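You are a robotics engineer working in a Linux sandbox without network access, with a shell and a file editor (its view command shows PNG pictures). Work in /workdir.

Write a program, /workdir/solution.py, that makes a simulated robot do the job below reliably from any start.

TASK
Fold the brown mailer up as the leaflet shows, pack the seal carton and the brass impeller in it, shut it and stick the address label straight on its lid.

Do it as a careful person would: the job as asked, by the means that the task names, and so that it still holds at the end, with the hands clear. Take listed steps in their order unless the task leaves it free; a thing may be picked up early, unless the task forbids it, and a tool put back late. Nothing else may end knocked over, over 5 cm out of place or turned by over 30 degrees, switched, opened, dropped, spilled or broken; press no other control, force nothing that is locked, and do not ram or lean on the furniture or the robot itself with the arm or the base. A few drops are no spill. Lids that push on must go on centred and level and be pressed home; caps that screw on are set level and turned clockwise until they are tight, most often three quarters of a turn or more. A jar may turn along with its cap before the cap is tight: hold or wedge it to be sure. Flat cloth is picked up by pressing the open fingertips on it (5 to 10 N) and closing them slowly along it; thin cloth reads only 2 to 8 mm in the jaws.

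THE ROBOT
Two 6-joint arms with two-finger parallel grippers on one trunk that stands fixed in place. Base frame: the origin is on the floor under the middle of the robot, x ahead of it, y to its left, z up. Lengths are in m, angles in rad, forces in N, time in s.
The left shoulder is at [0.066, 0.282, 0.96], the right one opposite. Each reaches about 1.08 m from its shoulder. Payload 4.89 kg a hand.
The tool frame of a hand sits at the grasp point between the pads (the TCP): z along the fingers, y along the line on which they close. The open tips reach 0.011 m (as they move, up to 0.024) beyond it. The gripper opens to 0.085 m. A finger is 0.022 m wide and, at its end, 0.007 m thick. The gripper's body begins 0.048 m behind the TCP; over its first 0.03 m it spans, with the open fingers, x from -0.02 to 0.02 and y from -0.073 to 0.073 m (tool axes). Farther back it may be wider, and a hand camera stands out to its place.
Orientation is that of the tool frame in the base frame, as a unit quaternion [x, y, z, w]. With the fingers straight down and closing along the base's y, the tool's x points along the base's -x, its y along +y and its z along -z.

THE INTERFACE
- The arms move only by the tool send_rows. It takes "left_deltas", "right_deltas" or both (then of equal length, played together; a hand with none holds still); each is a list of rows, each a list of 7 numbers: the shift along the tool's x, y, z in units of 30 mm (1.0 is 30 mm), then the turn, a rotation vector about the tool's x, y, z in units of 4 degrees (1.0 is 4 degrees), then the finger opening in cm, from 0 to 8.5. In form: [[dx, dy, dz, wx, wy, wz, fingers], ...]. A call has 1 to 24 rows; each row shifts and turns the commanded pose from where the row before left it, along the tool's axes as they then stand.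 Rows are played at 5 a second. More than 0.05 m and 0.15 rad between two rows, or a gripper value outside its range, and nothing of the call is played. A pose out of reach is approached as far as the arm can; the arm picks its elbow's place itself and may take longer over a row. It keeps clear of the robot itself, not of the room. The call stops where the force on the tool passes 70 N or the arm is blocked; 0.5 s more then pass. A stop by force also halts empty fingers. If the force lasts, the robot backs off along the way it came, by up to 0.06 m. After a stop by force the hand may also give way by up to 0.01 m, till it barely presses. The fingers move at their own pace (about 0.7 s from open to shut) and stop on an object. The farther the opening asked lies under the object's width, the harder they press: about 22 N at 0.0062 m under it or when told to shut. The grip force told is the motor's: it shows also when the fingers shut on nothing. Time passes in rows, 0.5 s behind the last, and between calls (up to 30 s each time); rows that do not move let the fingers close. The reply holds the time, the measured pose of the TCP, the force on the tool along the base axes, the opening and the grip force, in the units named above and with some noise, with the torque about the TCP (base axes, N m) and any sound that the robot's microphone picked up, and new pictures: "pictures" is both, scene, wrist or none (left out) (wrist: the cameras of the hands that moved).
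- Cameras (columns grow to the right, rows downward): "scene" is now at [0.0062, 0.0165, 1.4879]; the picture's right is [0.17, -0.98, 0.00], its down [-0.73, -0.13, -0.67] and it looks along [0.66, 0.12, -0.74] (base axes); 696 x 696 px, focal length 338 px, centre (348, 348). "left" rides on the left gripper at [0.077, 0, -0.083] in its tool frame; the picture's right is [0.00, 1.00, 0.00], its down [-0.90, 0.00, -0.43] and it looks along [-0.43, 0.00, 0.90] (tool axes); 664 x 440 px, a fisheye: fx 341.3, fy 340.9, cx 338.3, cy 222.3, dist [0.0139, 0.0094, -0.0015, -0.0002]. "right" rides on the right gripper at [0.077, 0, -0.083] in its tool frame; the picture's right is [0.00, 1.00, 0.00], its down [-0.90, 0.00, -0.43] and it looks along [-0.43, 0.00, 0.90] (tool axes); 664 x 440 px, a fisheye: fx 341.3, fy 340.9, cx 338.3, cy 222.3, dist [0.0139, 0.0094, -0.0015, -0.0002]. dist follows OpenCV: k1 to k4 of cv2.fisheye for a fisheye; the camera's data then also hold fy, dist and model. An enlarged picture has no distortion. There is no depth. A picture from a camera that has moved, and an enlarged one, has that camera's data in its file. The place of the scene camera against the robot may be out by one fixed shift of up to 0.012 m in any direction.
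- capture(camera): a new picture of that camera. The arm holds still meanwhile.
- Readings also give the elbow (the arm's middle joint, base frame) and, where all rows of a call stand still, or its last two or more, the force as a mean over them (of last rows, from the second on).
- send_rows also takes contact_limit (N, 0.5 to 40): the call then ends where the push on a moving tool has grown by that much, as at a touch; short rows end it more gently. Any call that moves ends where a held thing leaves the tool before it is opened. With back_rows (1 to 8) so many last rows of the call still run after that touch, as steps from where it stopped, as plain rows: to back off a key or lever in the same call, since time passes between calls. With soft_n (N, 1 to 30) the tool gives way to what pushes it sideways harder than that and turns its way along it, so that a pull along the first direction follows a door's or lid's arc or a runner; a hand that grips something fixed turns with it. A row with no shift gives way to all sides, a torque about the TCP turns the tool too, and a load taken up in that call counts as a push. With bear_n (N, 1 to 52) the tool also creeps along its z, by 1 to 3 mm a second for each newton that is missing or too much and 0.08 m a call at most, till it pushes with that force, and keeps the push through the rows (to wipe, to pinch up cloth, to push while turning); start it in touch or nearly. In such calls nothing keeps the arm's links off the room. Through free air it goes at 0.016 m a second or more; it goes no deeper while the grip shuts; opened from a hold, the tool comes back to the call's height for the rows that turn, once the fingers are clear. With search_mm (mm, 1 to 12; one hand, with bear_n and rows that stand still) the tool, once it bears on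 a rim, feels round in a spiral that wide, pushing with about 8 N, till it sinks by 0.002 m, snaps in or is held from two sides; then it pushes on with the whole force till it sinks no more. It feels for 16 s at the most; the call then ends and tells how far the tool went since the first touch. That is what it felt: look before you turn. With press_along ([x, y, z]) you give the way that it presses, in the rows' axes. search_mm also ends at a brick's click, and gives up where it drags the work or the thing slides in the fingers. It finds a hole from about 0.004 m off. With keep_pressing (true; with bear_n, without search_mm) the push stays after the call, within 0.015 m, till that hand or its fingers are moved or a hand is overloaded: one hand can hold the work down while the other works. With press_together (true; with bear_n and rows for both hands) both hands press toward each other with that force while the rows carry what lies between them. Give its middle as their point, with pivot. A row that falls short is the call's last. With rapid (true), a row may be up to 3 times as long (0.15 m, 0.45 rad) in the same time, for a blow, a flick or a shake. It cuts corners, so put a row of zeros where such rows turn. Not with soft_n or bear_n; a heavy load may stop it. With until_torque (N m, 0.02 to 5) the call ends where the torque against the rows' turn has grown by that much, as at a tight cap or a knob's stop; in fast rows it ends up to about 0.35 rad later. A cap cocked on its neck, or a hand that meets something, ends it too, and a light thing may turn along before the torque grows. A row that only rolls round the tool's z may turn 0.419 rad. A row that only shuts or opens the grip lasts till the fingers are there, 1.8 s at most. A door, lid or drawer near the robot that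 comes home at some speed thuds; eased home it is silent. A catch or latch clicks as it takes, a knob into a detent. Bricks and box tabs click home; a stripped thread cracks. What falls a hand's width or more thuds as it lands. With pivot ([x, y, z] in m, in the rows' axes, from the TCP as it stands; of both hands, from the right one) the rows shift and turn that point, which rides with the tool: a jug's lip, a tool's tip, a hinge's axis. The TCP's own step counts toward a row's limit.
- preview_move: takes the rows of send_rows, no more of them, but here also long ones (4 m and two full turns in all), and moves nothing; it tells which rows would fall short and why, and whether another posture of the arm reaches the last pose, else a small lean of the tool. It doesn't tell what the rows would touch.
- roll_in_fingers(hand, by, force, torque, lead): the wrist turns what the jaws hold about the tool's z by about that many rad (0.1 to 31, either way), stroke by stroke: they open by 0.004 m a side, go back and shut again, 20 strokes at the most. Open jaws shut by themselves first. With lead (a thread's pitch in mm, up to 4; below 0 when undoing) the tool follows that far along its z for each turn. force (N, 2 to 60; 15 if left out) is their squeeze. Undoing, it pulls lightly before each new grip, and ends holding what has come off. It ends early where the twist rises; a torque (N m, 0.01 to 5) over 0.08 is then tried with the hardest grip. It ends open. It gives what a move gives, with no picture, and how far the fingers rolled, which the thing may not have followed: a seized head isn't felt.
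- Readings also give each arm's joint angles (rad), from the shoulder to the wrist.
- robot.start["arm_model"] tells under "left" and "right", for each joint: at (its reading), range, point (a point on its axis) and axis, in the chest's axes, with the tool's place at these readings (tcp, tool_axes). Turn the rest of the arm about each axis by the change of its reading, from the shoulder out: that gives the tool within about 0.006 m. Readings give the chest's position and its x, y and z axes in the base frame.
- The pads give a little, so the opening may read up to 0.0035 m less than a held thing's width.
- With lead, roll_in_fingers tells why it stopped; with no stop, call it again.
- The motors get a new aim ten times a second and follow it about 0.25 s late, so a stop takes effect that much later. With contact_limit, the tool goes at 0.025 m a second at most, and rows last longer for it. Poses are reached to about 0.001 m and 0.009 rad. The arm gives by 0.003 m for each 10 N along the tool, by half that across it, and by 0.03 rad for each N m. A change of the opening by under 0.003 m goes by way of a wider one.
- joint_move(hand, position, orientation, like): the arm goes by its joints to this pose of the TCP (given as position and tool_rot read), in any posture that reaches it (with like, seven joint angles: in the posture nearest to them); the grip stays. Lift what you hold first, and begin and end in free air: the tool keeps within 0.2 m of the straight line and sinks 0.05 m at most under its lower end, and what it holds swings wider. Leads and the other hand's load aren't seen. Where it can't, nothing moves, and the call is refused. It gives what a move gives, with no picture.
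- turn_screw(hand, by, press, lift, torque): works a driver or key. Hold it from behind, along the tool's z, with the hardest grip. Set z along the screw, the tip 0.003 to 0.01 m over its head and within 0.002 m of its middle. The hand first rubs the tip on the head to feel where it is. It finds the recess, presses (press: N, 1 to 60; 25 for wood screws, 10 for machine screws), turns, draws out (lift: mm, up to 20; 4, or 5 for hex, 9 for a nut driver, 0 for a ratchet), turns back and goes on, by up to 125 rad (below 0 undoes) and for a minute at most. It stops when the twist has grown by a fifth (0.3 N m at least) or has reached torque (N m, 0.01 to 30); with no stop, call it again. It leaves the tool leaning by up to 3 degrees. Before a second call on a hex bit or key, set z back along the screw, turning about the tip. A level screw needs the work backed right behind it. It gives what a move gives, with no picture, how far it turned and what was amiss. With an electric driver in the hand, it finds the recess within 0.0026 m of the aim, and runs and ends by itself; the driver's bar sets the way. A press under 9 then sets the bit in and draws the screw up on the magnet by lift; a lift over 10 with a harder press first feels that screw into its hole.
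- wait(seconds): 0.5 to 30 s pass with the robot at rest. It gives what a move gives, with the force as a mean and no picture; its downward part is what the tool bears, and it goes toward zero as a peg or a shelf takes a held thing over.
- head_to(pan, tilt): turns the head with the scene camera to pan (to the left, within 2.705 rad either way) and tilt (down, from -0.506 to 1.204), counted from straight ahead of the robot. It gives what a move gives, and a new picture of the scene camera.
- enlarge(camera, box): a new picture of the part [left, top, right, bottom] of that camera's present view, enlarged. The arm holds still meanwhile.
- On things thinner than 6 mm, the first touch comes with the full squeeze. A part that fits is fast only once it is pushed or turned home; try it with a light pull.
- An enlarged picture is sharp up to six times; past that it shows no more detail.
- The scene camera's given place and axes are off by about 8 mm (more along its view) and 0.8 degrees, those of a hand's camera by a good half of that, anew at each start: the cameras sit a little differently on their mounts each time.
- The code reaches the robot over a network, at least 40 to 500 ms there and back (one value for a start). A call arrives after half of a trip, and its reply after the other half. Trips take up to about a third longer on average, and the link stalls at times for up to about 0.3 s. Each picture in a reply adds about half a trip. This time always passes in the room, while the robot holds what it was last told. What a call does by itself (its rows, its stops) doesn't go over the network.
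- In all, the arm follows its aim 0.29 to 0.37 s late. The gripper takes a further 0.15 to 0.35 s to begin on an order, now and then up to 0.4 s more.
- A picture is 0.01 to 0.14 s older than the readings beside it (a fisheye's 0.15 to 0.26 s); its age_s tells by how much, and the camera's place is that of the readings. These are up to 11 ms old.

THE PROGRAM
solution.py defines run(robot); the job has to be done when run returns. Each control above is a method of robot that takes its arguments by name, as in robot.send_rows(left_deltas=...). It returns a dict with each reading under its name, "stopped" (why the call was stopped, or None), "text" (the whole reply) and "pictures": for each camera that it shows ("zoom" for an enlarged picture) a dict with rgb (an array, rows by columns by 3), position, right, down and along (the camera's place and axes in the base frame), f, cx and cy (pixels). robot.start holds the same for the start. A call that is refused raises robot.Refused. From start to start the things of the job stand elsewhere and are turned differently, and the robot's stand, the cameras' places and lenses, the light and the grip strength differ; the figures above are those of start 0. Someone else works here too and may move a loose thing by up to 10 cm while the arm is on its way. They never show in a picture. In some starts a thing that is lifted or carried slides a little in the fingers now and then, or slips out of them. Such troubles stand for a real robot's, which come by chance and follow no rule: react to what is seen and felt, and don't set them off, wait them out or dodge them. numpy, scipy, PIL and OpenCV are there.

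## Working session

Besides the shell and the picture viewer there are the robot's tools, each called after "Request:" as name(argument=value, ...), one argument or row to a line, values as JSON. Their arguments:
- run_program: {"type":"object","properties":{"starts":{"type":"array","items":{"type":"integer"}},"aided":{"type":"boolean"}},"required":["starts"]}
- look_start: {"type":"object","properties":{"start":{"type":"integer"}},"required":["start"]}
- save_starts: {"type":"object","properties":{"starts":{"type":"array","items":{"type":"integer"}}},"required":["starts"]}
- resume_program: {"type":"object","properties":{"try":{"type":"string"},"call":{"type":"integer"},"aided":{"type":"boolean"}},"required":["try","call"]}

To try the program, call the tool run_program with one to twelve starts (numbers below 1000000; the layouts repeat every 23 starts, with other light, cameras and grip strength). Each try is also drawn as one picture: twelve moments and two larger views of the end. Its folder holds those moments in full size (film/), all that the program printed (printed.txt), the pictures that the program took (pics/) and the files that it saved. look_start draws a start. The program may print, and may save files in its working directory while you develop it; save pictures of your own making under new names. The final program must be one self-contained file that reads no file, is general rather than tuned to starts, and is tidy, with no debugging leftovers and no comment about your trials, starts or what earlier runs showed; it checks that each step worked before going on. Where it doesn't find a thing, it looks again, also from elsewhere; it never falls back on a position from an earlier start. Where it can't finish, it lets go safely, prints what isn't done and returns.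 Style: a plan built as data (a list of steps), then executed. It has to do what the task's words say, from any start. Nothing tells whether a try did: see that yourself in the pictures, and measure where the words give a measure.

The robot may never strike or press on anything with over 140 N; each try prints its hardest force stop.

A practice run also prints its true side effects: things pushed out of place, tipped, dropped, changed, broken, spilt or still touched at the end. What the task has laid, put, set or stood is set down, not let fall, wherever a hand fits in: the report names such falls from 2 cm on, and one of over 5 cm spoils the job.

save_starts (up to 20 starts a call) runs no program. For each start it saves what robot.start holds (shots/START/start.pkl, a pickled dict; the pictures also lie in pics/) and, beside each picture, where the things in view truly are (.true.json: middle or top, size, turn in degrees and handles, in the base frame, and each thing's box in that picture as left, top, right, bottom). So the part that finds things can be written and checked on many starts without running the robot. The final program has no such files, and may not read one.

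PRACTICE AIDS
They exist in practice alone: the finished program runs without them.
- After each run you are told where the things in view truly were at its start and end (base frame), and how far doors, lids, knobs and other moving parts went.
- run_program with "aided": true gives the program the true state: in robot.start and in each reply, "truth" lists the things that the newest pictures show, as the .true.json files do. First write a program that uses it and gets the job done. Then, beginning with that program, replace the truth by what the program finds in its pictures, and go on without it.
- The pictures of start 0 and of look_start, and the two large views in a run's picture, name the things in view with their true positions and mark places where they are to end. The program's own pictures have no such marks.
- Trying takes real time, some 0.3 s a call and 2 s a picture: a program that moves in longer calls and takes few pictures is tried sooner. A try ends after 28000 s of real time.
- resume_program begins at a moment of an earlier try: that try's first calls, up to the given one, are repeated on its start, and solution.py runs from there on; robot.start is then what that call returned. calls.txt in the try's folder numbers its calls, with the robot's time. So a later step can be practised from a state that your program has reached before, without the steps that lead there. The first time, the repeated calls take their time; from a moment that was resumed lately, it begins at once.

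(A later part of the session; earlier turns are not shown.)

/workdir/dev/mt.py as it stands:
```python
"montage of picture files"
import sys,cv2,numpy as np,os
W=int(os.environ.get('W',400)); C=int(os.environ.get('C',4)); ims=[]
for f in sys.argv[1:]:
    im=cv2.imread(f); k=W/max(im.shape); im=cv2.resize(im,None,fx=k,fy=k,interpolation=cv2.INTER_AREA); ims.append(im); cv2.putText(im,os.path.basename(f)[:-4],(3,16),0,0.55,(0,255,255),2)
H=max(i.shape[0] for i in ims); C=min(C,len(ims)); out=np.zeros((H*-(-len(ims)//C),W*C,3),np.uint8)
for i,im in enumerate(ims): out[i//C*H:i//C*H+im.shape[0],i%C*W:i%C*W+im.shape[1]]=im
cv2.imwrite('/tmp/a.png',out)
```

```bash
cd /workdir && sed -n 400,722p dev/steps.py
```

```text
    return in_box(job, look)


# ---------------------------------------------------------------- the lid

def on_lid(job, p):
    """Pose p, given for a lid that stands upright on y = 0 and z = 0, on the lid as it stands."""
    back = job.box['back']
    hinge = vec(0, 56.5 + 62.9 * cosd(back), 1.5 + 62.9 * sind(back))
    return swung(but(p, dy=hinge[1], dz=hinge[2]), hinge, [back + job.box['lid'] - 90, 0, 0])


def wing_grip(job, angle, gap=0, away=0):
    return on_lid(job, swung(drawn_back(pose(108, 0, 44, az=0, lx=50, gap=gap), away), vec(81.8, 0, 0), [0, 0, -angle]))


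def tuck_grip(job, angle, gap=0, away=0):
    return on_lid(job, swung(drawn_back(pose(36, 0, 132, az=0, lx=45, gap=gap), away), vec(0, 0, 109.6), [angle, 0, 0]))


BESIDE_LID = pose(230, 20, 190, az=-30, lx=40, gap=45)


def take_wing(job, hand):
    """Grip a wing of the lid, as it stands."""
    angle = job.box.get(f'{hand} wing', 0)
    go(job, hand, BESIDE_LID, wing_grip(job, angle, 45, 70), wing_grip(job, angle, 45))
    go(job, hand, wing_grip(job, angle, 14), still=1)
    go(job, hand, wing_grip(job, angle), still=3)
    if holds_card(job, hand):
        return True
    go(job, hand, wing_grip(job, angle, 45), still=2)
    go(job, hand, wing_grip(job, angle, 45, 70), BESIDE_LID)
    job.find_box({f'{hand} wing': 0, 'lid': 0})
    return False


def fold_tuck(job):
    """Swing the tuck flap forward, then bend it further between the open fingers."""
    def jaws(front, up, behind): return on_lid(job, pose(15, (behind - front) / 2, 109.6 + up, az=0, lx=45, gap=front + behind))

    arms, start = job.arms, job.box.get('tuck', 0)
    arms.go('right', but(BESIDE_LID, z=230))
    if start < 30:
        arms.go('right', tuck_grip(job, start, 45, 70), tuck_grip(job, start, 45))
        arms.go('right', tuck_grip(job, start, 14), still=1)
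        arms.go('right', tuck_grip(job, start), still=3)
        arms.go('right', *(tuck_grip(job, a) for a in np.linspace(start, 82, 6)[1:]), still=5)
        arms.go('right', *(tuck_grip(job, a) for a in (62, 43)))
        arms.go('right', tuck_grip(job, 43, 24), still=2)
        arms.go('right', tuck_grip(job, 43, 24, 65))
    arms.go('right', but(jaws(22, 66, 16), dx=45), jaws(22, 52, 16), jaws(29, 25, 9), jaws(32, 6, 6),
            jaws(32, -6 - 4 * job.attempt, 2), step=15, still=2)
    arms.go('right', jaws(32, 6, 6), jaws(30, 30, 12), step=15)
    arms.go('right', but(jaws(30, 30, 12), x=140), BESIDE_LID)
    return job.find_box({'tuck': 60})['tuck'] > 48


def swing_wings(job):
    """Swing each wing in while the other hand holds the lid, and let both go."""
    wings = {f'{hand} wing': 54 for hand in HANDS}
    for hand in HANDS[::-1]:
        go(job, hand, *(wing_grip(job, a) for a in range(15, 106, 15)), still=2)
        go(job, hand, *(wing_grip(job, a) for a in (88, 71, 54)))
    job.arms.move(both(wing_grip(job, 54, 24)), still=2)
    job.arms.move(both(wing_grip(job, 54, 24, 55), wing_jaws(job, 24, 95, 16)))
    box = job.find_box(wings)
    return min(box[wing] for wing in wings) > 35


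def wing_jaws(job, front, out, behind):
    return on_lid(job, pose(81.8 + out, (behind - front) / 2, 56, az=0, lx=65, gap=front + behind))


def pinch_wings(job):
    """Fold the wings flat onto the lid between the fingers: they spring back to stand square."""
    def path(*stops): return {hand: [sided(hand, wing_jaws(job, *s)) for s in stops] for hand in hands}

    arms, wings = job.arms, {f'{hand} wing': 93 for hand in HANDS}
    hands = [hand for hand in HANDS if job.box[f'{hand} wing'] < 86]
    arms.move(path((24, 70, 16), (24, 34, 16)))
    arms.move(path((27, 12, 13), (30, -4, 10), (30, -18, 4), (26, -28, 3)), step=12)
    arms.move(path((14, -30, 2.5)), step=15, still=1)
    arms.move(path((7.5 - job.attempt, -30, 1.5)), still=4 + 10 * job.attempt)
    arms.move(path((14, -30, 4), (28, -26, 6), (32, -10, 10), (30, 10, 12), (30, 60, 12), (24, 95, 16)), step=15)
    box = job.find_box(wings)
    return min(box[wing] for wing in wings) >= 86


def behind_lid(lid, gap, below, lift=0, lean=0, tilt=0):
    """The open hand astride the tuck's crease, its rear fingertip on the lid that far below it."""
    y, z = vec(np.interp(lid, [0, 25], [62, 57]), 64.4) + (109.6 - below) * vec(-sind(lid), cosd(lid)) + 1.5 * vec(cosd(lid), sind(lid))
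    return pose(20, y - gap / 2 * cosd(tilt), z - gap / 2 * sind(tilt) + lift + 11 * sind(lean), az=0, lx=lean, ly=-tilt, gap=gap)


def astride(lid, tuck, below):
    """Lid and tuck flap between the fingers, the flap bent to that angle."""
    half = 90 - tuck / 2
    return behind_lid(lid, 2 * (below * sind(half) + 1.5 * cosd(half)), below, tilt=lid - half)


def shut_lid(job):
    """Hold the tray down, swing the lid over with the tuck flap bent in between the fingers, and press it home."""
    arms, holding = job.arms, pose(98, 0, 76, az=0, lx=22)
    arms.move({'left': [mirrored(p) for p in (pose(170, 0, 140, az=0, lx=35), but(holding, z=100), holding)],
               'right': [pose(170, 40, 190, az=0, lx=45, gap=52), pose(110, 45, 235, az=0, lx=45, gap=80)]})
    if not arms.press('left', 15):
        return False
    if job.box['lid'] < 25:
        arms.go('right', behind_lid(-12, 80, 10, 50, 40, -10), behind_lid(-12, 80, 10, 0, 40, -10))
        arms.go('right', behind_lid(5, 80, 10, 0, 35, -14), behind_lid(25, 80, 12, 0, 20, -18), behind_lid(45, 80, 16, tilt=-20), step=18)
    else:
        arms.go('right', behind_lid(45, 80, 16, 60, tilt=-20), behind_lid(45, 80, 16, tilt=-20), step=25)
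    arms.go('right', behind_lid(45, 72, 26, tilt=-24),
            *(astride(*a) for a in ((45, 56, 38), (45, 70, 39), (45, 82, 39), (46, 93, 39), (48, 104, 38))),
            behind_lid(52, 40, 36, tilt=19), step=15, still=1)
    arms.go('right', *(behind_lid(lid, 40, below, tilt=tilt) for lid, below, tilt in (
        (60, 36, 26), (66, 35, 26), (72, 33, 17), (78, 32, 7), (85, 32, -6))), step=8)
    for lid in (90, 94, 97):
        arms.go('right', behind_lid(lid, 40, 32, tilt=-16), step=4, still=2)
        if arms.force('right')[2] > 12:
            break
    arms.wait(3)
    arms.go('right', but(arms.aim('right'), dz=15), step=3)
    arms.move({'right': [but(arms.aim('right'), dz=70), SIDE_VIEW], 'left': [but(arms.aim('left'), dz=30), mirrored(SIDE_VIEW)]})
    return is_shut(job)


SIDE_VIEW = pose(215, -10, 140, az=0, lx=48, gap=85)


def is_shut(job):
    job.arms.move(both(SIDE_VIEW), still=2)
    job.box['back'] = 90
    job.find_box({'lid': 90, 'tuck': 88})
    views = [job.eyes.take(hand) for hand in HANDS]
    seen = fit(MAILER, swept({**job.box, 'lid': 90}, views[1], 'lid'), views, {'x': 2, 'y': 2, 'yaw': 1, 'lid': 10})[1]
    job.box['lid'] = min(seen['lid'], 90)
    return job.box['lid'] > 86


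# ---------------------------------------------------------------- the label

LABEL_PLACE, LID_TOP, TILE, CORNER = vec(19.5, 0), 65.5, 31.7, vec(33, 16)


def by_corner(x, y, z, pitch, gap=0):
    """Holding the label by its front left corner; its front third hinges at y and z, and its middle is at x."""
    return opened(pose(x - CORNER[0], y - CORNER[1] * cosd(pitch), z + CORNER[1] * sind(pitch), az=-180, ly=pitch - 90), gap)


def face_label(job, picture):
    """Of the label's four ways round, take the one that has the feeder's body behind it."""
    state, behind = job.places[LABEL], table_grid(-35, 35, 68, 88, 5, LABEL.height) - TABLE * UP
    state['yaw'] = min(state['yaw'] + vec(0, 90, -90), key=lambda yaw: abs(yaw) / 200 + picture.read(
        picture.table, frame_of({**state, 'yaw': yaw}).point(behind)).mean())


def peel_label(job):
    """Grip a free corner of the label and peel it off its backing from the side."""
    arms, box = job.arms, job.arms.frame

    def corner(gap=0): return by_corner(0, -TILE / 2, LABEL.height, 32, gap)

    def peeled(first, second=0, third=0):
        return but(swung(corner(), vec(-TILE / 2, 0, LABEL.height), [0, first, 0]),
                   dx=TILE * (2 - cosd(second) - cosd(third)), dz=TILE * (sind(second) + sind(third)))

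    def seen_from(view):
        arms.frame = frame_of(job.places[LABEL])
        arms.go('left', view, still=2)
        picture = job.eyes.take('left')
        if not job.find(LABEL, [picture], 130):
            arms.frame = box
            job.find_anywhere(LABEL)
            return False
        face_label(job, picture)
        before, arms.frame = arms.frame, frame_of(job.places[LABEL])
        return np.linalg.norm(arms.frame.origin - before.origin) < 12 and abs(arms.frame.yaw - before.yaw) < 10

    if not (seen_from(pose(0, -50, 175, az=-170, ly=-25, gap=46)) and seen_from(but(drawn_back(corner(46), 65), dz=25))):
        arms.frame = box
        return False
    arms.go('left', drawn_back(corner(46), 40))
    arms.go('left', corner(46), step=15, still=1)
    arms.go('left', corner(10), still=1)
    arms.go('left', corner(), still=4)
    for angles in ((10,), (20,), (24,), (24, 4), (24, 8), (24, 14), (24, 22), (24, 24, 5), (24, 24, 12), (24, 24, 24)):
        if not ease(arms, 'left', peeled(*angles)):
            arms.go('left', opened(arms.aim('left'), 30), still=2)
            arms.go('left', drawn_back(arms.aim('left'), 60))
            arms.frame = box
            return False
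    arms.go('left', but(peeled(24, 24, 24), dz=20), but(corner(), dz=120), step=20)
    arms.frame = box
    return see_held_label(job)


def ease(arms, hand, goal):
    """Go to a pose against glue, giving it time to yield. True if the hand got there."""
    for _ in range(8):
        stopped = arms.go(hand, goal, swing=4, still=3, contact_limit=5)
        for _ in range(8):
            if np.linalg.norm(arms.force(hand)) > 5:
                arms.wait(2)
        if not stopped:
            return True
    return False


def see_held_label(job):
    """Let the label hang straight down and measure how it sits in the fingers."""
    job.arms.go('left', pose(-220, -10, 200, az=-180), still=4)
    state = {'hand': job.arms.measured('left', 0), 'beside': CORNER[0], 'beyond': CORNER[1] + TILE / 2, 'askew': 0, 'swing': 0}
    picture = job.eyes.close_up(held_label(state, None)[0], margin=50)
    agreement, job.held = fit(HELD_LABEL, state, [picture], {'beside': 6, 'beyond': 6, 'askew': 8, 'swing': 4}, reaches=(36, 20, 12, 7, 4, 4))
    return agreement > 0.6


def lay_label(job):
    """Lower the label onto its far edge, lay it down, pin it with the other hand and let go."""
    def tilted(angle, gap=0):
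        grip = by_corner(0, TILE * (1.5 - 2 * cosd(angle)), LID_TOP + 2 * TILE * sind(angle), 35, gap)
        grip = but(grip, dx=CORNER[0] - job.held['beside'], dy=CORNER[1] + TILE / 2 - job.held['beyond'])
        return but(swung(grip, np.zeros(3), [0, 0, -job.held['askew']]), dx=LABEL_PLACE[0], dy=LABEL_PLACE[1])

    arms, pin = job.arms, pose(LABEL_PLACE[0] + 28, LABEL_PLACE[1], LID_TOP, az=0, lx=35)
    job.find_box()
    arms.go('left', but(tilted(50), dx=-150, dz=70), but(tilted(50), dx=-60, dz=40), but(tilted(50), dz=25), still=2)
    arms.go('left', *map(tilted, (52, 45, 37, 30, 22, 15, 7, 0)), step=6, still=1)
    arms.go('right', but(pin, x=120, dz=40), but(pin, dz=30), but(pin, dz=13))
    pinned = arms.press('right', 8)
    for gap in (4, 8, 14):
        arms.go('left', tilted(0, gap), still=3)
    arms.go('left', drawn_back(tilted(0, 14), 45), step=5)
    arms.go('left', drawn_back(tilted(0, 14), 80), mirrored(ASIDE))
    arms.go('right', but(pin, dz=15))
    return pinned


def press_label(job):
    """Press the label on all over, and look that it lies straight on a lid that is still shut."""
    arms, pressed = job.arms, []
    for i, j in ((0, 0), (0, 1), (1, 1), (1, 0), (1, -1), (0, -1), (-1, -1), (-1, 0), (-1, 1)):
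        spot = pose(*(LABEL_PLACE + TILE * vec(i, j)), LID_TOP, az=0, lx=10)
        arms.go('right', but(arms.aim('right'), z=LID_TOP + 14), but(spot, dz=14), but(spot, dz=7))
        pressed.append(arms.go('right', but(spot, dz=-15), contact_limit=8))
    arms.go('right', but(arms.aim('right'), z=LID_TOP + 30), SIDE_VIEW)
    shut = is_shut(job)
    job.places[LABEL] = {**job.box, **dict(zip('xy', arms.frame.point([*LABEL_PLACE, 0]))), 'z': LID_TOP}
    picture = job.eyes.close_up(label(job.places[LABEL], None)[0])
    agreement, job.places[LABEL] = fit(LABEL_ON_CARD, job.places[LABEL], [picture], {'x': 10, 'y': 10, 'yaw': 8})
    x, y, yaw = local_place(job, LABEL)
    return all(pressed) and shut and agreement > 0.7 and abs(yaw) < 5 and np.hypot(*(LABEL_PLACE - (x, y))) < 12


def clear_hands(job):
    job.arms.move(both(but(ASIDE, z=220, gap=60)), still=2)
    return all(np.linalg.norm(job.arms.force(hand)) < 5 for hand in HANDS)


def let_go(job):
    """Set down what is carried, open the fingers and take the hands up and away."""
    arms = job.arms
    if arms.gap('right') > 30 > arms.gap('right') - arms.target['right'][6] > 3:
        arms.go('right', but(arms.aim('right'), z=3), contact_limit=4)
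    for hand in HANDS:
        arms.resync(hand, turned=True)
        arms.go(hand, opened(arms.aim(hand), min(arms.gap(hand) + 14, 85)), still=2)
        arms.go(hand, drawn_back(arms.aim(hand), 70), contact_limit=20)
        arms.go(hand, but(arms.aim(hand), z=max(arms.aim(hand)[2], 200)), contact_limit=20)


# ---------------------------------------------------------------- the plan

Step = namedtuple('Step', 'what action arguments tries back', defaults=((), 3, 0))

PLAN = [
    Step('find the things on the table', survey),
    Step('slide the blank to the edge of the table', slide_blank, tries=9),
    Step('raise the back wall', raise_back),
    Step('raise the front wall', raise_front),
    Step('hold the front wall with the right hand', hold_front, ('right',)),
    Step('fold the left ears', fold_ears, ('left',)),
    Step('hold the front wall with the left hand', hold_front, ('left',)),
    Step('fold the right ears', fold_ears, ('right',)),
    Step('set the back wall upright', right_back_wall),
    Step('roll and lock the right side wall', roll_side, ('right',), tries=1),
    Step('change hands on the front wall', hold_front, ('right',)),
    Step('roll and lock the left side wall', roll_side, ('left',), tries=1),
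    Step('push the tray onto the table', push_inland, ('right',), tries=1),
    Step('pack the seal carton', pack, (CARTON,), tries=5),
    Step('pack the brass impeller', pack, (IMPELLER,), tries=5),
    Step('hold the lid by its left wing', take_wing, ('left',)),
    Step('fold the tuck flap', fold_tuck),
    Step('take the right wing', take_wing, ('right',)),
    Step('swing the wings in', swing_wings, tries=1),
    Step('crease the wings', pinch_wings),
    Step('shut the lid', shut_lid),
    Step('peel the label off the feeder', peel_label, tries=6),
    Step('lay the label on the lid', lay_label, tries=1),
    Step('press the label on', press_label, tries=1),
    Step('take the hands away', clear_hands),
]


def run(robot):
    job, failures, at = Job(robot), [0] * len(PLAN), 0
    try:
        while at < len(PLAN):
            step, job.attempt = PLAN[at], failures[at]
            if step.action(job, *step.arguments):
                at += 1
                continue
            failures[at] += 1
            if failures[at] >= step.tries:
                raise Failed('its check failed')
            at -= step.back
        print('The mailer is folded, packed, shut and labelled.')
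    except (Failed, robot.Refused) as reason:
        print(f'Could not {PLAN[at].what}: {reason}. Not done: {"; ".join(step.what for step in PLAN[at:])}.')
        with contextlib.suppress(Failed, robot.Refused):
            let_go(job)
```

Request:
run_program(
  starts=[0,9,12],
  aided=true,
)

```text
start 0: the program ran to its end; ended at 117 s after 69 calls; force stops 0; side effects: none; picture: runs/048_start0/film.png
truly, at the start (base frame, m): brown mailer middle [0.724, 0.101, 0.741], turned -103.0 degrees; seal carton middle [0.834, -0.19, 0.749], turned -50.0 degrees; brown mailer inside top [0.728, 0.1, 0.743], turned -103.0 degrees; brass impeller middle [0.728, -0.191, 0.749], turned 21.0 degrees; address label middle [0.857, 0.378, 0.815], turned -76.0 degrees; brown mailer left front ear middle [0.666, 0.233, 0.741], turned to -0.0 degrees (shut 90.0, open 0.0); brown mailer left inner wall middle [0.769, 0.29, 0.741], turned to 0.0 degrees (shut 90.0, open 0.0); brown mailer left wall top middle [0.761, 0.257, 0.741], turned to 0.0 degrees (shut 90.0, open 0.0); brown mailer left outer wall middle [0.753, 0.223, 0.741], turned to -0.0 degrees (shut 90.0, open 0.0); brown mailer front wall middle [0.639, 0.122, 0.741], turned to 0.0 degrees (shut 90.0, open 0.0); label feeder middle [0.891, 0.387, 0.777], turned -76.0 degrees; brown mailer left back ear middle [0.835, 0.193, 0.741], turned to 0.0 degrees (shut 90.0, open 0.0); brown mailer right inner wall middle [0.679, -0.088, 0.741], turned to 0.0 degrees (shut 90.0, open 0.0); brown mailer right wall top middle [0.687, -0.054, 0.741], turned to 0.0 degrees (shut 90.0, open 0.0); brown mailer right front ear middle [0.613, 0.009, 0.741], turned to -0.0 degrees (shut 90.0, open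 0.0); brown mailer right outer wall middle [0.695, -0.02, 0.741], turned to -0.0 degrees (shut 90.0, open 0.0)
truly, at the end (base frame, m): brown mailer middle [0.725, 0.102, 0.741], turned -103.0 degrees; seal carton middle [0.834, -0.19, 0.749], turned -50.0 degrees; brown mailer inside top [0.729, 0.101, 0.743], turned -103.0 degrees; brass impeller middle [0.728, -0.191, 0.749], turned 21.0 degrees; address label middle [0.722, 0.085, 0.743], turned -104.0 degrees; label feeder middle [0.891, 0.387, 0.777], turned -76.0 degrees; brown mailer left inner wall middle [0.77, 0.291, 0.742], turned to -0.0 degrees (shut 90.0, open 0.0); brown mailer right inner wall middle [0.68, -0.087, 0.742], turned to -0.0 degrees (shut 90.0, open 0.0); brown mailer left wall top middle [0.762, 0.258, 0.742], turned to -0.0 degrees (shut 90.0, open 0.0); brown mailer right wall top middle [0.688, -0.053, 0.742], turned to -0.0 degrees (shut 90.0, open 0.0); brown mailer left front ear middle [0.667, 0.234, 0.742], turned to 0.0 degrees (shut 90.0, open 0.0); brown mailer left outer wall middle [0.754, 0.224, 0.742], turned to 0.0 degrees (shut 90.0, open 0.0); brown mailer right front ear middle [0.614, 0.01, 0.742], turned to 0.0 degrees (shut 90.0, open 0.0); brown mailer right outer wall middle [0.696, -0.02, 0.742], turned to 0.0 degrees (shut 90.0, open 0.0); brown mailer left back ear middle [0.836, 0.194, 0.742], turned to 0.0 degrees (shut 90.0, open 0.0); brown mailer right back ear middle [0.783, -0.03, 0.742], turned to 0.0 degrees (shut 90.0, open 0.0)
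truly, parts that move: brown mailer left front ear turns from 90 (shut) to 0 (open) degrees: -0 at the start, -0 to -0 on the way, 0 at the end; brown mailer left inner wall turns from 90 (shut) to 0 (open) degrees: 0 at the start, 0 to 0 on the way, -0 at the end; brown mailer left wall top turns from 90 (shut) to 0 (open) degrees: 0 at the start, 0 to 0 on the way, -0 at the end; brown mailer left outer wall turns from 90 (shut) to 0 (open) degrees: -0 at the start, -0 to -0 on the way, 0 at the end; brown mailer front wall turns from 90 (shut) to 0 (open) degrees: 0 at the start, 0 to 0 on the way, 0 at the end; brown mailer left back ear turns from 90 (shut) to 0 (open) degrees: 0 at the start, 0 to 0 on the way, 0 at the end; brown mailer right inner wall turns from 90 (shut) to 0 (open) degrees: 0 at the start, 0 to 0 on the way, -0 at the end; brown mailer right wall top turns from 90 (shut) to 0 (open) degrees: 0 at the start, 0 to 0 on the way, -0 at the end
The mailer is folded, packed, shut and labelled.
repeats

start 9: the program ran to its end; ended at 121 s after 70 calls; force stops 0; side effects: none; picture: runs/048_start9/film.png
truly, at the start (base frame, m): brown mailer middle [0.729, 0.074, 0.741], turned -101.0 degrees; seal carton middle [0.762, -0.312, 0.749], turned -167.0 degrees; brown mailer inside top [0.733, 0.073, 0.743], turned -101.0 degrees; brass impeller middle [0.876, -0.177, 0.749], turned 13.0 degrees; address label middle [0.858, 0.358, 0.815], turned -105.0 degrees; brown mailer left front ear middle [0.667, 0.204, 0.741], turned to -0.0 degrees (shut 90.0, open 0.0); brown mailer left inner wall middle [0.768, 0.265, 0.741], turned to 0.0 degrees (shut 90.0, open 0.0); brown mailer left wall top middle [0.761,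 0.231, 0.741], turned to 0.0 degrees (shut 90.0, open 0.0); brown mailer left outer wall middle [0.754, 0.197, 0.741], turned to -0.0 degrees (shut 90.0, open 0.0); brown mailer right inner wall middle [0.691, -0.116, 0.741], turned to 0.0 degrees (shut 90.0, open 0.0); brown mailer right wall top middle [0.698, -0.082, 0.741], turned to 0.0 degrees (shut 90.0, open 0.0); brown mailer front wall middle [0.643, 0.092, 0.741], turned to 0.0 degrees (shut 90.0, open 0.0); brown mailer right outer wall middle [0.705, -0.048, 0.741], turned to -0.0 degrees (shut 90.0, open 0.0); label feeder middle [0.892, 0.349, 0.777], turned -105.0 degrees; brown mailer left back ear middle [0.837, 0.17, 0.741], turned to 0.0 degrees (shut 90.0, open 0.0); brown mailer right back ear middle [0.791, -0.056, 0.741], turned to 0.0 degrees (shut 90.0, open 0.0)
truly, at the end (base frame, m): brown mailer middle [0.731, 0.076, 0.741], turned -101.0 degrees; seal carton middle [0.762, -0.312, 0.749], turned -167.0 degrees; brown mailer inside top [0.734, 0.075, 0.743], turned -101.0 degrees; brass impeller middle [0.876, -0.177, 0.749], turned 13.0 degrees; address label middle [0.732, 0.058, 0.743], turned -102.0 degrees; brown mailer left inner wall middle [0.767, 0.267, 0.742], turned to -0.0 degrees (shut 90.0, open 0.0); brown mailer right inner wall middle [0.694, -0.115, 0.742], turned to -0.0 degrees (shut 90.0, open 0.0); label feeder middle [0.892, 0.349, 0.777], turned -105.0 degrees; brown mailer left wall top middle [0.761, 0.233, 0.742], turned to -0.0 degrees (shut 90.0, open 0.0); brown mailer right wall top middle [0.7, -0.081, 0.742], turned to -0.0 degrees (shut 90.0, open 0.0); brown mailer left front ear middle [0.667, 0.205, 0.742], turned to 0.0 degrees (shut 90.0, open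 0.0); brown mailer left outer wall middle [0.754, 0.199, 0.742], turned to 0.0 degrees (shut 90.0, open 0.0); brown mailer right front ear middle [0.624, -0.021, 0.742], turned to 0.1 degrees (shut 90.0, open 0.0); brown mailer right outer wall middle [0.707, -0.047, 0.742], turned to 0.0 degrees (shut 90.0, open 0.0); brown mailer left back ear middle [0.837, 0.173, 0.742], turned to 0.0 degrees (shut 90.0, open 0.0); brown mailer right back ear middle [0.794, -0.053, 0.742], turned to 0.1 degrees (shut 90.0, open 0.0)
truly, parts that move: brown mailer left front ear turns from 90 (shut) to 0 (open) degrees: -0 at the start, -0 to -0 on the way, 0 at the end; brown mailer left inner wall turns from 90 (shut) to 0 (open) degrees: 0 at the start, 0 to 0 on the way, -0 at the end; brown mailer left wall top turns from 90 (shut) to 0 (open) degrees: 0 at the start, 0 to 0 on the way, -0 at the end; brown mailer left outer wall turns from 90 (shut) to 0 (open) degrees: -0 at the start, -0 to 0.1 on the way, 0 at the end; brown mailer right inner wall turns from 90 (shut) to 0 (open) degrees: 0 at the start, 0 to 0 on the way, -0 at the end; brown mailer right wall top turns from 90 (shut) to 0 (open) degrees: 0 at the start, 0 to 0 on the way, -0 at the end; brown mailer front wall turns from 90 (shut) to 0 (open) degrees: 0 at the start, 0 to 0.1 on the way, 0.1 at the end; brown mailer right outer wall turns from 90 (shut) to 0 (open) degrees: -0 at the start, -0 to 0.1 on the way, 0 at the end
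The mailer is folded, packed, shut and labelled.
repeats

start 12: the program ran to its end; ended at 101 s after 56 calls; force stops 0; side effects: none; picture: runs/048_start12/film.png
truly, at the start (base frame, m): brown mailer middle [0.741, -0.012, 0.741], turned -84.0 degrees; seal carton middle [0.832, -0.349, 0.749], turned -5.0 degrees; brown mailer inside top [0.745, -0.012, 0.743], turned -84.0 degrees; brass impeller middle [0.912, -0.222, 0.749], turned 125.0 degrees; address label middle [0.89, 0.386, 0.815], turned -94.0 degrees; brown mailer left inner wall middle [0.722, 0.181, 0.741], turned to 0.0 degrees (shut 90.0, open 0.0); brown mailer left front ear middle [0.643, 0.094, 0.741], turned to -0.0 degrees (shut 90.0, open 0.0); brown mailer left wall top middle [0.725, 0.147, 0.741], turned to 0.0 degrees (shut 90.0, open 0.0); brown mailer left outer wall middle [0.729, 0.112, 0.741], turned to -0.0 degrees (shut 90.0, open 0.0); brown mailer right inner wall middle [0.76, -0.206, 0.741], turned to 0.0 degrees (shut 90.0, open 0.0); brown mailer right front ear middle [0.666, -0.135, 0.741], turned to -0.0 degrees (shut 90.0, open 0.0); brown mailer right wall top middle [0.756, -0.172, 0.741], turned to 0.0 degrees (shut 90.0, open 0.0); brown mailer right outer wall middle [0.753, -0.137, 0.741], turned to -0.0 degrees (shut 90.0, open 0.0); brown mailer left back ear middle [0.816, 0.11, 0.741], turned to 0.0 degrees (shut 90.0, open 0.0); brown mailer front wall middle [0.654, -0.021, 0.741], turned to -0.0 degrees (shut 90.0, open 0.0); brown mailer right back ear middle [0.838, -0.119, 0.741], turned to 0.0 degrees (shut 90.0, open 0.0)
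truly, at the end (base frame, m): brown mailer middle [0.741, -0.012, 0.741], turned -84.0 degrees; seal carton middle [0.832, -0.349, 0.749], turned -5.0 degrees; brown mailer inside top [0.745, -0.012, 0.743], turned -84.0 degrees; brass impeller middle [0.912, -0.222, 0.749], turned 125.0 degrees; address label middle [0.695, 0.167, 0.743], turned -166.0 degrees; brown mailer right inner wall middle [0.76, -0.206, 0.741], turned to 0.0 degrees (shut 90.0, open 0.0); brown mailer left inner wall middle [0.722, 0.181, 0.741], turned to 0.0 degrees (shut 90.0, open 0.0); brown mailer left wall top middle [0.725, 0.147, 0.741], turned to 0.0 degrees (shut 90.0, open 0.0); brown mailer right wall top middle [0.756, -0.172, 0.741], turned to 0.0 degrees (shut 90.0, open 0.0); brown mailer left outer wall middle [0.729, 0.112, 0.741], turned to -0.0 degrees (shut 90.0, open 0.0); brown mailer right front ear middle [0.666, -0.135, 0.741], turned to -0.0 degrees (shut 90.0, open 0.0); scrap tray middle [0.78, -0.52, 0.755], turned -90.0 degrees; brown mailer right outer wall middle [0.753, -0.137, 0.741], turned to -0.0 degrees (shut 90.0, open 0.0); brown mailer left front ear middle [0.643, 0.094, 0.741], turned to -0.0 degrees (shut 90.0, open 0.0); brown mailer left back ear middle [0.816, 0.11, 0.741], turned to 0.0 degrees (shut 90.0, open 0.0); label feeder middle [0.926, 0.383, 0.777], turned -94.0 degrees
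truly, parts that move: brown mailer left inner wall turns from 90 (shut) to 0 (open) degrees: 0 at the start, 0 to 0 on the way, 0 at the end; brown mailer left front ear turns from 90 (shut) to 0 (open) degrees: -0 at the start, -0 to -0 on the way, -0 at the end; brown mailer left wall top turns from 90 (shut) to 0 (open) degrees: 0 at the start, 0 to 0 on the way, 0 at the end; brown mailer left outer wall turns from 90 (shut) to 0 (open) degrees: -0 at the start, -0 to -0 on the way, -0 at the end; brown mailer right inner wall turns from 90 (shut) to 0 (open) degrees: 0 at the start, 0 to 0 on the way, 0 at the end; brown mailer right front ear turns from 90 (shut) to 0 (open) degrees: -0 at the start, -0 to -0 on the way, -0 at the end; brown mailer right wall top turns from 90 (shut) to 0 (open) degrees: 0 at the start, 0 to 0 on the way, 0 at the end; brown mailer right outer wall turns from 90 (shut) to 0 (open) degrees: -0 at the start, -0 to -0 on the way, -0 at the end
Could not peel the label off the feeder: the label is nowhere to be seen. Not done: peel the label off the feeder; lay the label on the lid; press the label on; take the hands away.
repeats 21:peel_label 21:peel_label
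```

```bash
cd /workdir && for s in 0 9 12; do echo "== $s"; grep -v "^      c" runs/048_start$s/log.txt | cut -c1-200; done; ls runs/048_start12/pics runs/048_start0/pics
```

```text
== 0
    fit c13 q0.97 true-est(-0.9 0.1 z1.0 yaw 0.3 tilt 0)
    label fit q1.00 [855.9 376.3  13.8] ([0.857, 0.378, 0.815], -76.0, 0, [0.814, 0.816])
    find c13 label True [855.9 376.3  13.8] true [857. 378. -76.]
    find c13 carton True [ 833. -190.  -49.] true [ 834. -190.  -50.]
    find c13 impeller True [ 726. -190.    0.] true [ 728. -191.   21.]
0 survey: True c13 t12
    label fit q1.00 [857.4 377.   13.6] ([0.857, 0.378, 0.815], -76.0, 0, [0.814, 0.816])
    find c16 label True [857.4 377.   13.6] true [857. 378. -76.]
    label fit q0.94 [857.4 377.   13.8] ([0.857, 0.378, 0.815], -76.0, 0, [0.814, 0.816])
    find c18 label True [857.4 377.   13.8] true [857. 378. -76.]
    held label q0.75 {'beside': np.float64(33.4), 'beyond': np.float64(32.4), 'askew': np.float64(0.4), 'swing': np.float64(-0.1)}
21 peel_label: True c35 t54
    fit c36 q0.99 true-est(-0.8 0.0 z1.0 yaw 0.3 tilt 0)
    c41 !! stopped in row 4 (left hand): the held thing left the tool; the commanded pose is now the measured one
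22 lay_label: True c47 t83
    c49 !! stopped in row 1 (right hand): the force on the tool changed by as much as was asked; the commanded pose now lies on the row's line, as far along as the tool got
    c51 !! stopped in row 1 (right hand): the force on the tool changed by as much as was asked; the commanded pose now lies on the row's line, as far along as the tool got
    c53 !! stopped in row 1 (right hand): the force on the tool changed by as much as was asked; the commanded pose now lies on the row's line, as far along as the tool got
    c55 !! stopped in row 1 (right hand): the force on the tool changed by as much as was asked; the commanded pose now lies on the row's line, as far along as the tool got
    c57 !! stopped in row 1 (right hand): the force on the tool changed by as much as was asked; the commanded pose now lies on the row's line, as far along as the tool got
    c59 !! stopped in row 1 (right hand): the force on the tool changed by as much as was asked; the commanded pose now lies on the row's line, as far along as the tool got
    c61 !! stopped in row 1 (right hand): the force on the tool changed by as much as was asked; the commanded pose now lies on the row's line, as far along as the tool got
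    c63 !! stopped in row 1 (right hand): the force on the tool changed by as much as was asked; the commanded pose now lies on the row's line, as far along as the tool got
    c65 !! stopped in row 1 (right hand): the force on the tool changed by as much as was asked; the commanded pose now lies on the row's line, as far along as the tool got
    label fit q1.00 [721.6  83.6 -13.8] ([0.722, 0.085, 0.743], -104.0, 0, [0.743, 0.744])
23 press_label: True c68 t113
24 clear_hands: True c69 t117
== 9
    fit c13 q0.98 true-est(-0.1 -1.5 z1.0 yaw 0.5 tilt 0)
    label fit q0.98 [859.7 356.3 -15.1] ([0.858, 0.358, 0.815], -105.0, 0, [0.814, 0.816])
    find c13 label True [859.7 356.3 -15.1] true [ 858.  358. -105.]
    find c13 carton True [ 762. -311.   13.] true [ 762. -312. -167.]
    find c13 impeller True [ 877. -177.    0.] true [ 876. -177.   13.]
0 survey: True c13 t12
    label fit q0.99 [859.6 356.4 -15.1] ([0.858, 0.358, 0.815], -105.0, 0, [0.814, 0.816])
    find c16 label True [859.6 356.4 -15.1] true [ 858.  358. -105.]
    label fit q0.99 [859.4 356.2 -15.3] ([0.858, 0.358, 0.815], -105.0, 0, [0.814, 0.816])
    find c18 label True [859.4 356.2 -15.3] true [ 858.  358. -105.]
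    c25 !! stopped in row 3 (left hand): the force on the tool changed by as much as was asked; the commanded pose now lies on the row's line, as far along as the tool got
    held label q0.62 {'beside': np.float64(34.6), 'beyond': np.float64(28.6), 'askew': np.float64(0.8), 'swing': np.float64(-0.2)}
21 peel_label: True c36 t58
    fit c37 q0.99 true-est(-0.1 -1.5 z1.0 yaw 0.5 tilt 0)
    c42 !! stopped in row 4 (left hand): the held thing left the tool; the commanded pose is now the measured one
22 lay_label: True c48 t86
    c50 !! stopped in row 1 (right hand): the force on the tool changed by as much as was asked; the commanded pose now lies on the row's line, as far along as the tool got
    c52 !! stopped in row 1 (right hand): the force on the tool changed by as much as was asked; the commanded pose now lies on the row's line, as far along as the tool got
    c54 !! stopped in row 1 (right hand): the force on the tool changed by as much as was asked; the commanded pose now lies on the row's line, as far along as the tool got
    c56 !! stopped in row 1 (right hand): the force on the tool changed by as much as was asked; the commanded pose now lies on the row's line, as far along as the tool got
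    c58 !! stopped in row 1 (right hand): the force on the tool changed by as much as was asked; the commanded pose now lies on the row's line, as far along as the tool got
    c60 !! stopped in row 1 (right hand): the force on the tool changed by as much as was asked; the commanded pose now lies on the row's line, as far along as the tool got
    c62 !! stopped in row 1 (right hand): the force on the tool changed by as much as was asked; the commanded pose now lies on the row's line, as far along as the tool got
    c64 !! stopped in row 1 (right hand): the force on the tool changed by as much as was asked; the commanded pose now lies on the row's line, as far along as the tool got
    c66 !! stopped in row 1 (right hand): the force on the tool changed by as much as was asked; the commanded pose now lies on the row's line, as far along as the tool got
    label fit q1.00 [734.5  57.  -11.7] ([0.732, 0.058, 0.743], -102.0, 0, [0.743, 0.744])
23 press_label: True c69 t117
24 clear_hands: True c70 t121
== 12
    fit c13 q0.98 true-est(0.1 0.5 z1.0 yaw 0.3 tilt 0)
    label fit q0.97 [886.  384.9  -2.5] ([0.89, 0.386, 0.815], -94.0, 0, [0.814, 0.816])
    find c13 label True [886.  384.9  -2.5] true [890. 386. -94.]
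    find c13 carton True [ 833. -347.   -4.] true [ 832. -349.   -5.]
    find c13 impeller True [ 913. -221.    0.] true [ 912. -222.  125.]
0 survey: True c13 t15
    label fit q1.00 [889.5 385.9  -3.7] ([0.89, 0.386, 0.815], -94.0, 0, [0.814, 0.816])
    find c16 label True [889.5 385.9  -3.7] true [890. 386. -94.]
    label fit q1.00 [889.1 385.8  -3.8] ([0.89, 0.386, 0.815], -94.0, 0, [0.814, 0.816])
    find c18 label True [889.1 385.8  -3.8] true [890. 386. -94.]
    held label q0.47 {'beside': np.float64(33.5), 'beyond': np.float64(34.0), 'askew': np.float64(0.5), 'swing': np.float64(-0.6)}
21 peel_label: False c35 t66
    label fit q0.09 [1019.1  327.4  -32.2] ([0.813, 0.373, 0.865], -174.0, 87, [0.802, 0.928])
    find c37 label False  true [ 813.  373. -174.]
    label fit q0.74 [989.5  51.4 -23.7] ([0.588, 0.221, 0.867], -76.0, 84, [0.811, 0.922])
    find c40 label False  true [588. 221. -76.]
    c41 !! stopped in row 3 (left hand): the held thing left the tool; the commanded pose is now the measured one
    label fit q0.55 [1162.8  123.5  -24.3] ([0.623, 0.354, 0.868], -76.0, 84, [0.813, 0.924])
    find c44 label False  true [623. 354. -76.]
    label fit q0.44 [1067.3  296.6   -3.6] ([0.824, 0.295, 0.934], -129.0, 90, [0.883, 0.985])
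    find c47 label False  true [ 824.  295. -129.]
    label fit q0.76 [402.  264.1  17.4] ([0.688, 0.211, 0.933], -154.0, 90, [0.882, 0.985])
    find c50 label False  true [ 688.  211. -154.]
21 peel_label: raised c50 t86
runs/048_start0/pics:
000_left.json
000_left.png
000_right.json
000_right.png
000_scene.json
000_scene.png
002_left.json
002_left.png
003_right.json
003_right.png
004_scene.json
004_scene.png
006_left.json
006_left.png
007_right.json
007_right.png
008_scene.json
008_scene.png
010_left.json
010_left.png
011_right.json
011_right.png
012_scene.json
012_scene.png
013_zoom.json
013_zoom.png
017_left.json
017_left.png
020_left.json
020_left.png
041_zoom.json
041_zoom.png
042_zoom.json
042_zoom.png
083_zoom.json
083_zoom.png

runs/048_start12/pics:
000_left.json
000_left.png
000_right.json
000_right.png
000_scene.json
000_scene.png
002_left.json
002_left.png
003_right.json
003_right.png
005_scene.json
005_scene.png
007_left.json
007_left.png
008_right.json
008_right.png
009_scene.json
009_scene.png
011_left.json
011_left.png
012_right.json
012_right.png
013_scene.json
013_scene.png
014_zoom.json
014_zoom.png
018_left.json
018_left.png
021_left.json
021_left.png
043_zoom.json
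043_zoom.png
046_left.json
046_left.png
048_left.json
048_left.png
049_zoom.json
049_zoom.png
053_left.json
053_left.png
054_zoom.json
054_zoom.png
057_left.json
057_left.png
058_zoom.json
058_zoom.png
060_left.json
060_left.png
061_zoom.json
061_zoom.png
```

```bash
cd /workdir && cat dev/hook.py | head -85
```

```text
# ---------------------------------------------------------------- development log
import time, traceback, pickle, base64, sys
np.set_printoptions(precision=1, suppress=True, linewidth=220)
STOP_AFTER, RESUME, LOG, TRUE, JOB = 99, None, [], {}, []


def note(*a):
    LOG.append(' '.join(str(x) for x in a))
    if 'LOCAL' in globals(): print(LOG[-1], flush=True)
    else: open('log.txt', 'w').write('\n'.join(LOG) + '\n')


def short(n): return ''.join(w[0] for w in n.split()).upper() if ' ' in n else n[0].upper() + n[1]
TRUE_NAMES = {'front': 'front wall', 'back': 'back wall', 'tuck': 'tuck flap', 'wing': 'lid wing', 'outer': 'outer wall', 'top': 'wall top', 'inner': 'inner wall'}
def true_angle(c): return TRUE.get('brown mailer ' + ' '.join(c.split()[:-1] + [TRUE_NAMES.get(c.split()[-1], c.split()[-1])]), {}).get('now')


def box_error(state):
    t = TRUE.get('brown mailer')
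    if not t: return str(place_of(state))
    e = frame_of(state).local(1000 * vec(*t['centre']))
    return 'true-est(%.1f %.1f z%.1f yaw %.1f tilt %s)' % (*e, (t['yaw'] + 90 - state['yaw'] + 180) % 360 - 180, t['tilt'])


class Spy:
    def __init__(s, robot): s.r, s.start, s.Refused, s.n, s.seen, s.t = robot, robot.start, robot.Refused, 0, set(), 0
    def __getattr__(s, name):
        def call(**k):
            r = getattr(s.r, name)(**k); s.n += 1; s.t = r.get('time_s', s.t)
            TRUE.update({t['name']: t for t in r.get('truth') or []})
            if name == 'send_rows':
                t = [l for l in r['text'].split('time_s')[0].strip().split('\n') if l and 'changed by as much' not in l]
                t += [l for l in r['text'].split('time_s')[-1].split('\n')[1:] if l and not l.startswith(('left_', 'right_', 'chest', 'head pan', 'left joints', 'right joints', 'stops so far'))]
                if r['stopped'] and not t and 'as much' not in r['stopped']: t = [r['stopped']]
                t = [l for l in t if not (l.startswith('hardest') and l in s.seen)]; s.seen |= set(t)
                if t: note('    c%d !!' % s.n, ' | '.join(t)[:230])
                if VERBOSE and JOB:
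                    a = JOB[0].arms; a.reading = r
                    note('      c%d' % s.n, *[h[0].upper() + str(a.at(h)[:3]) + ' F' + str(a.force(h)) + ' g%.1f' % a.gap(h) for h in HANDS if h + '_deltas' in k], 'touch' if r['stopped'] else '')
            return r
        return call


VERBOSE = 'LOCAL' not in globals()
plain_fit, plain_find, plain_run = fit, Job.find, run


def fit(look, state, pictures, loose, *a, **k):
    q, s = plain_fit(look, state, pictures, loose, *a, **k)
    if look is MAILER:
        note('    fit c%d q%.2f' % (JOB[0].robot.n, q), box_error(s), *['%s %.0f/%s' % (short(c), s[c], '%.0f' % true_angle(c) if true_angle(c) is not None else '?') for c in loose if c in PANELS])
    elif look is HELD_LABEL: note('    held label q%.2f' % q, {k: round(s[k], 1) for k in loose})
    else:
        t = TRUE.get('address label'); note('    label fit q%.2f' % q, place_of(s), t and (t['centre'], t['yaw'], t['tilt'], t['foot_top_z']))
    return q, s


def find(self, look, pictures, reach):
    ok = plain_find(self, look, pictures, reach); t = TRUE.get({CARTON: 'seal carton', IMPELLER: 'brass impeller', LABEL: 'address label'}[look])
    note('    find c%d' % self.robot.n, look.shape.__name__, ok, place_of(self.places[look]) if ok else '', 'true', t and vec(1000 * t['centre'][0], 1000 * t['centre'][1], t['yaw']))
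    return ok
Job.find = find
plain_init = Job.__init__
def init(self, robot): plain_init(self, robot); JOB[:] = [self]; RESUME and restore(self)
Job.__init__ = init
LOOKS = {'c': CARTON, 'i': IMPELLER, 'l': LABEL}


def state_of(job):
    r = lambda v: [round(float(x), 3) for x in v]
    return dict(box={k: round(float(v), 2) for k, v in job.box.items()}, places={k: {a: round(float(b), 2) for a, b in job.places[v].items()} for k, v in LOOKS.items() if v in job.places},
                mounts={k: r(v) for k, v in job.eyes.mounts.items()}, colours={k: r(v) for k, v in job.eyes.colours.items()}, target={k: r(v) for k, v in job.arms.target.items()},
                edge=r([*job.table.edge.origin[:2], job.table.edge.yaw]), frame=r([*job.arms.frame.origin[:2], job.arms.frame.yaw]))


def restore(job):
    S = RESUME[1]; job.box = S['box']; job.places = {LOOKS[k]: v for k, v in S['places'].items()}
    job.eyes.mounts.update({k: vec(*v) for k, v in S['mounts'].items()}); job.eyes.colours.update({k: vec(*v) for k, v in S['colours'].items()})
    job.arms.target = {k: vec(*v) for k, v in S['target'].items()}; job.arms.frame = Frame(*S['frame'])
    job.table = Table.__new__(Table); job.table.edge = Frame(*S['edge']); job.eyes.take('scene')


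STATES = []
```

```bash
cd /workdir && W=500 C=3 python3 dev/mt.py runs/048_start0/pics/041_zoom.png runs/048_start9/pics/04[2-3]_zoom.png runs/048_start12/pics/043_zoom.png runs/048_start0/pics/083_zoom.png; ls runs/048_start9/pics | tail -8
```

```text
020_left.json
020_left.png
042_zoom.json
042_zoom.png
043_zoom.json
043_zoom.png
085_zoom.json
085_zoom.png
```

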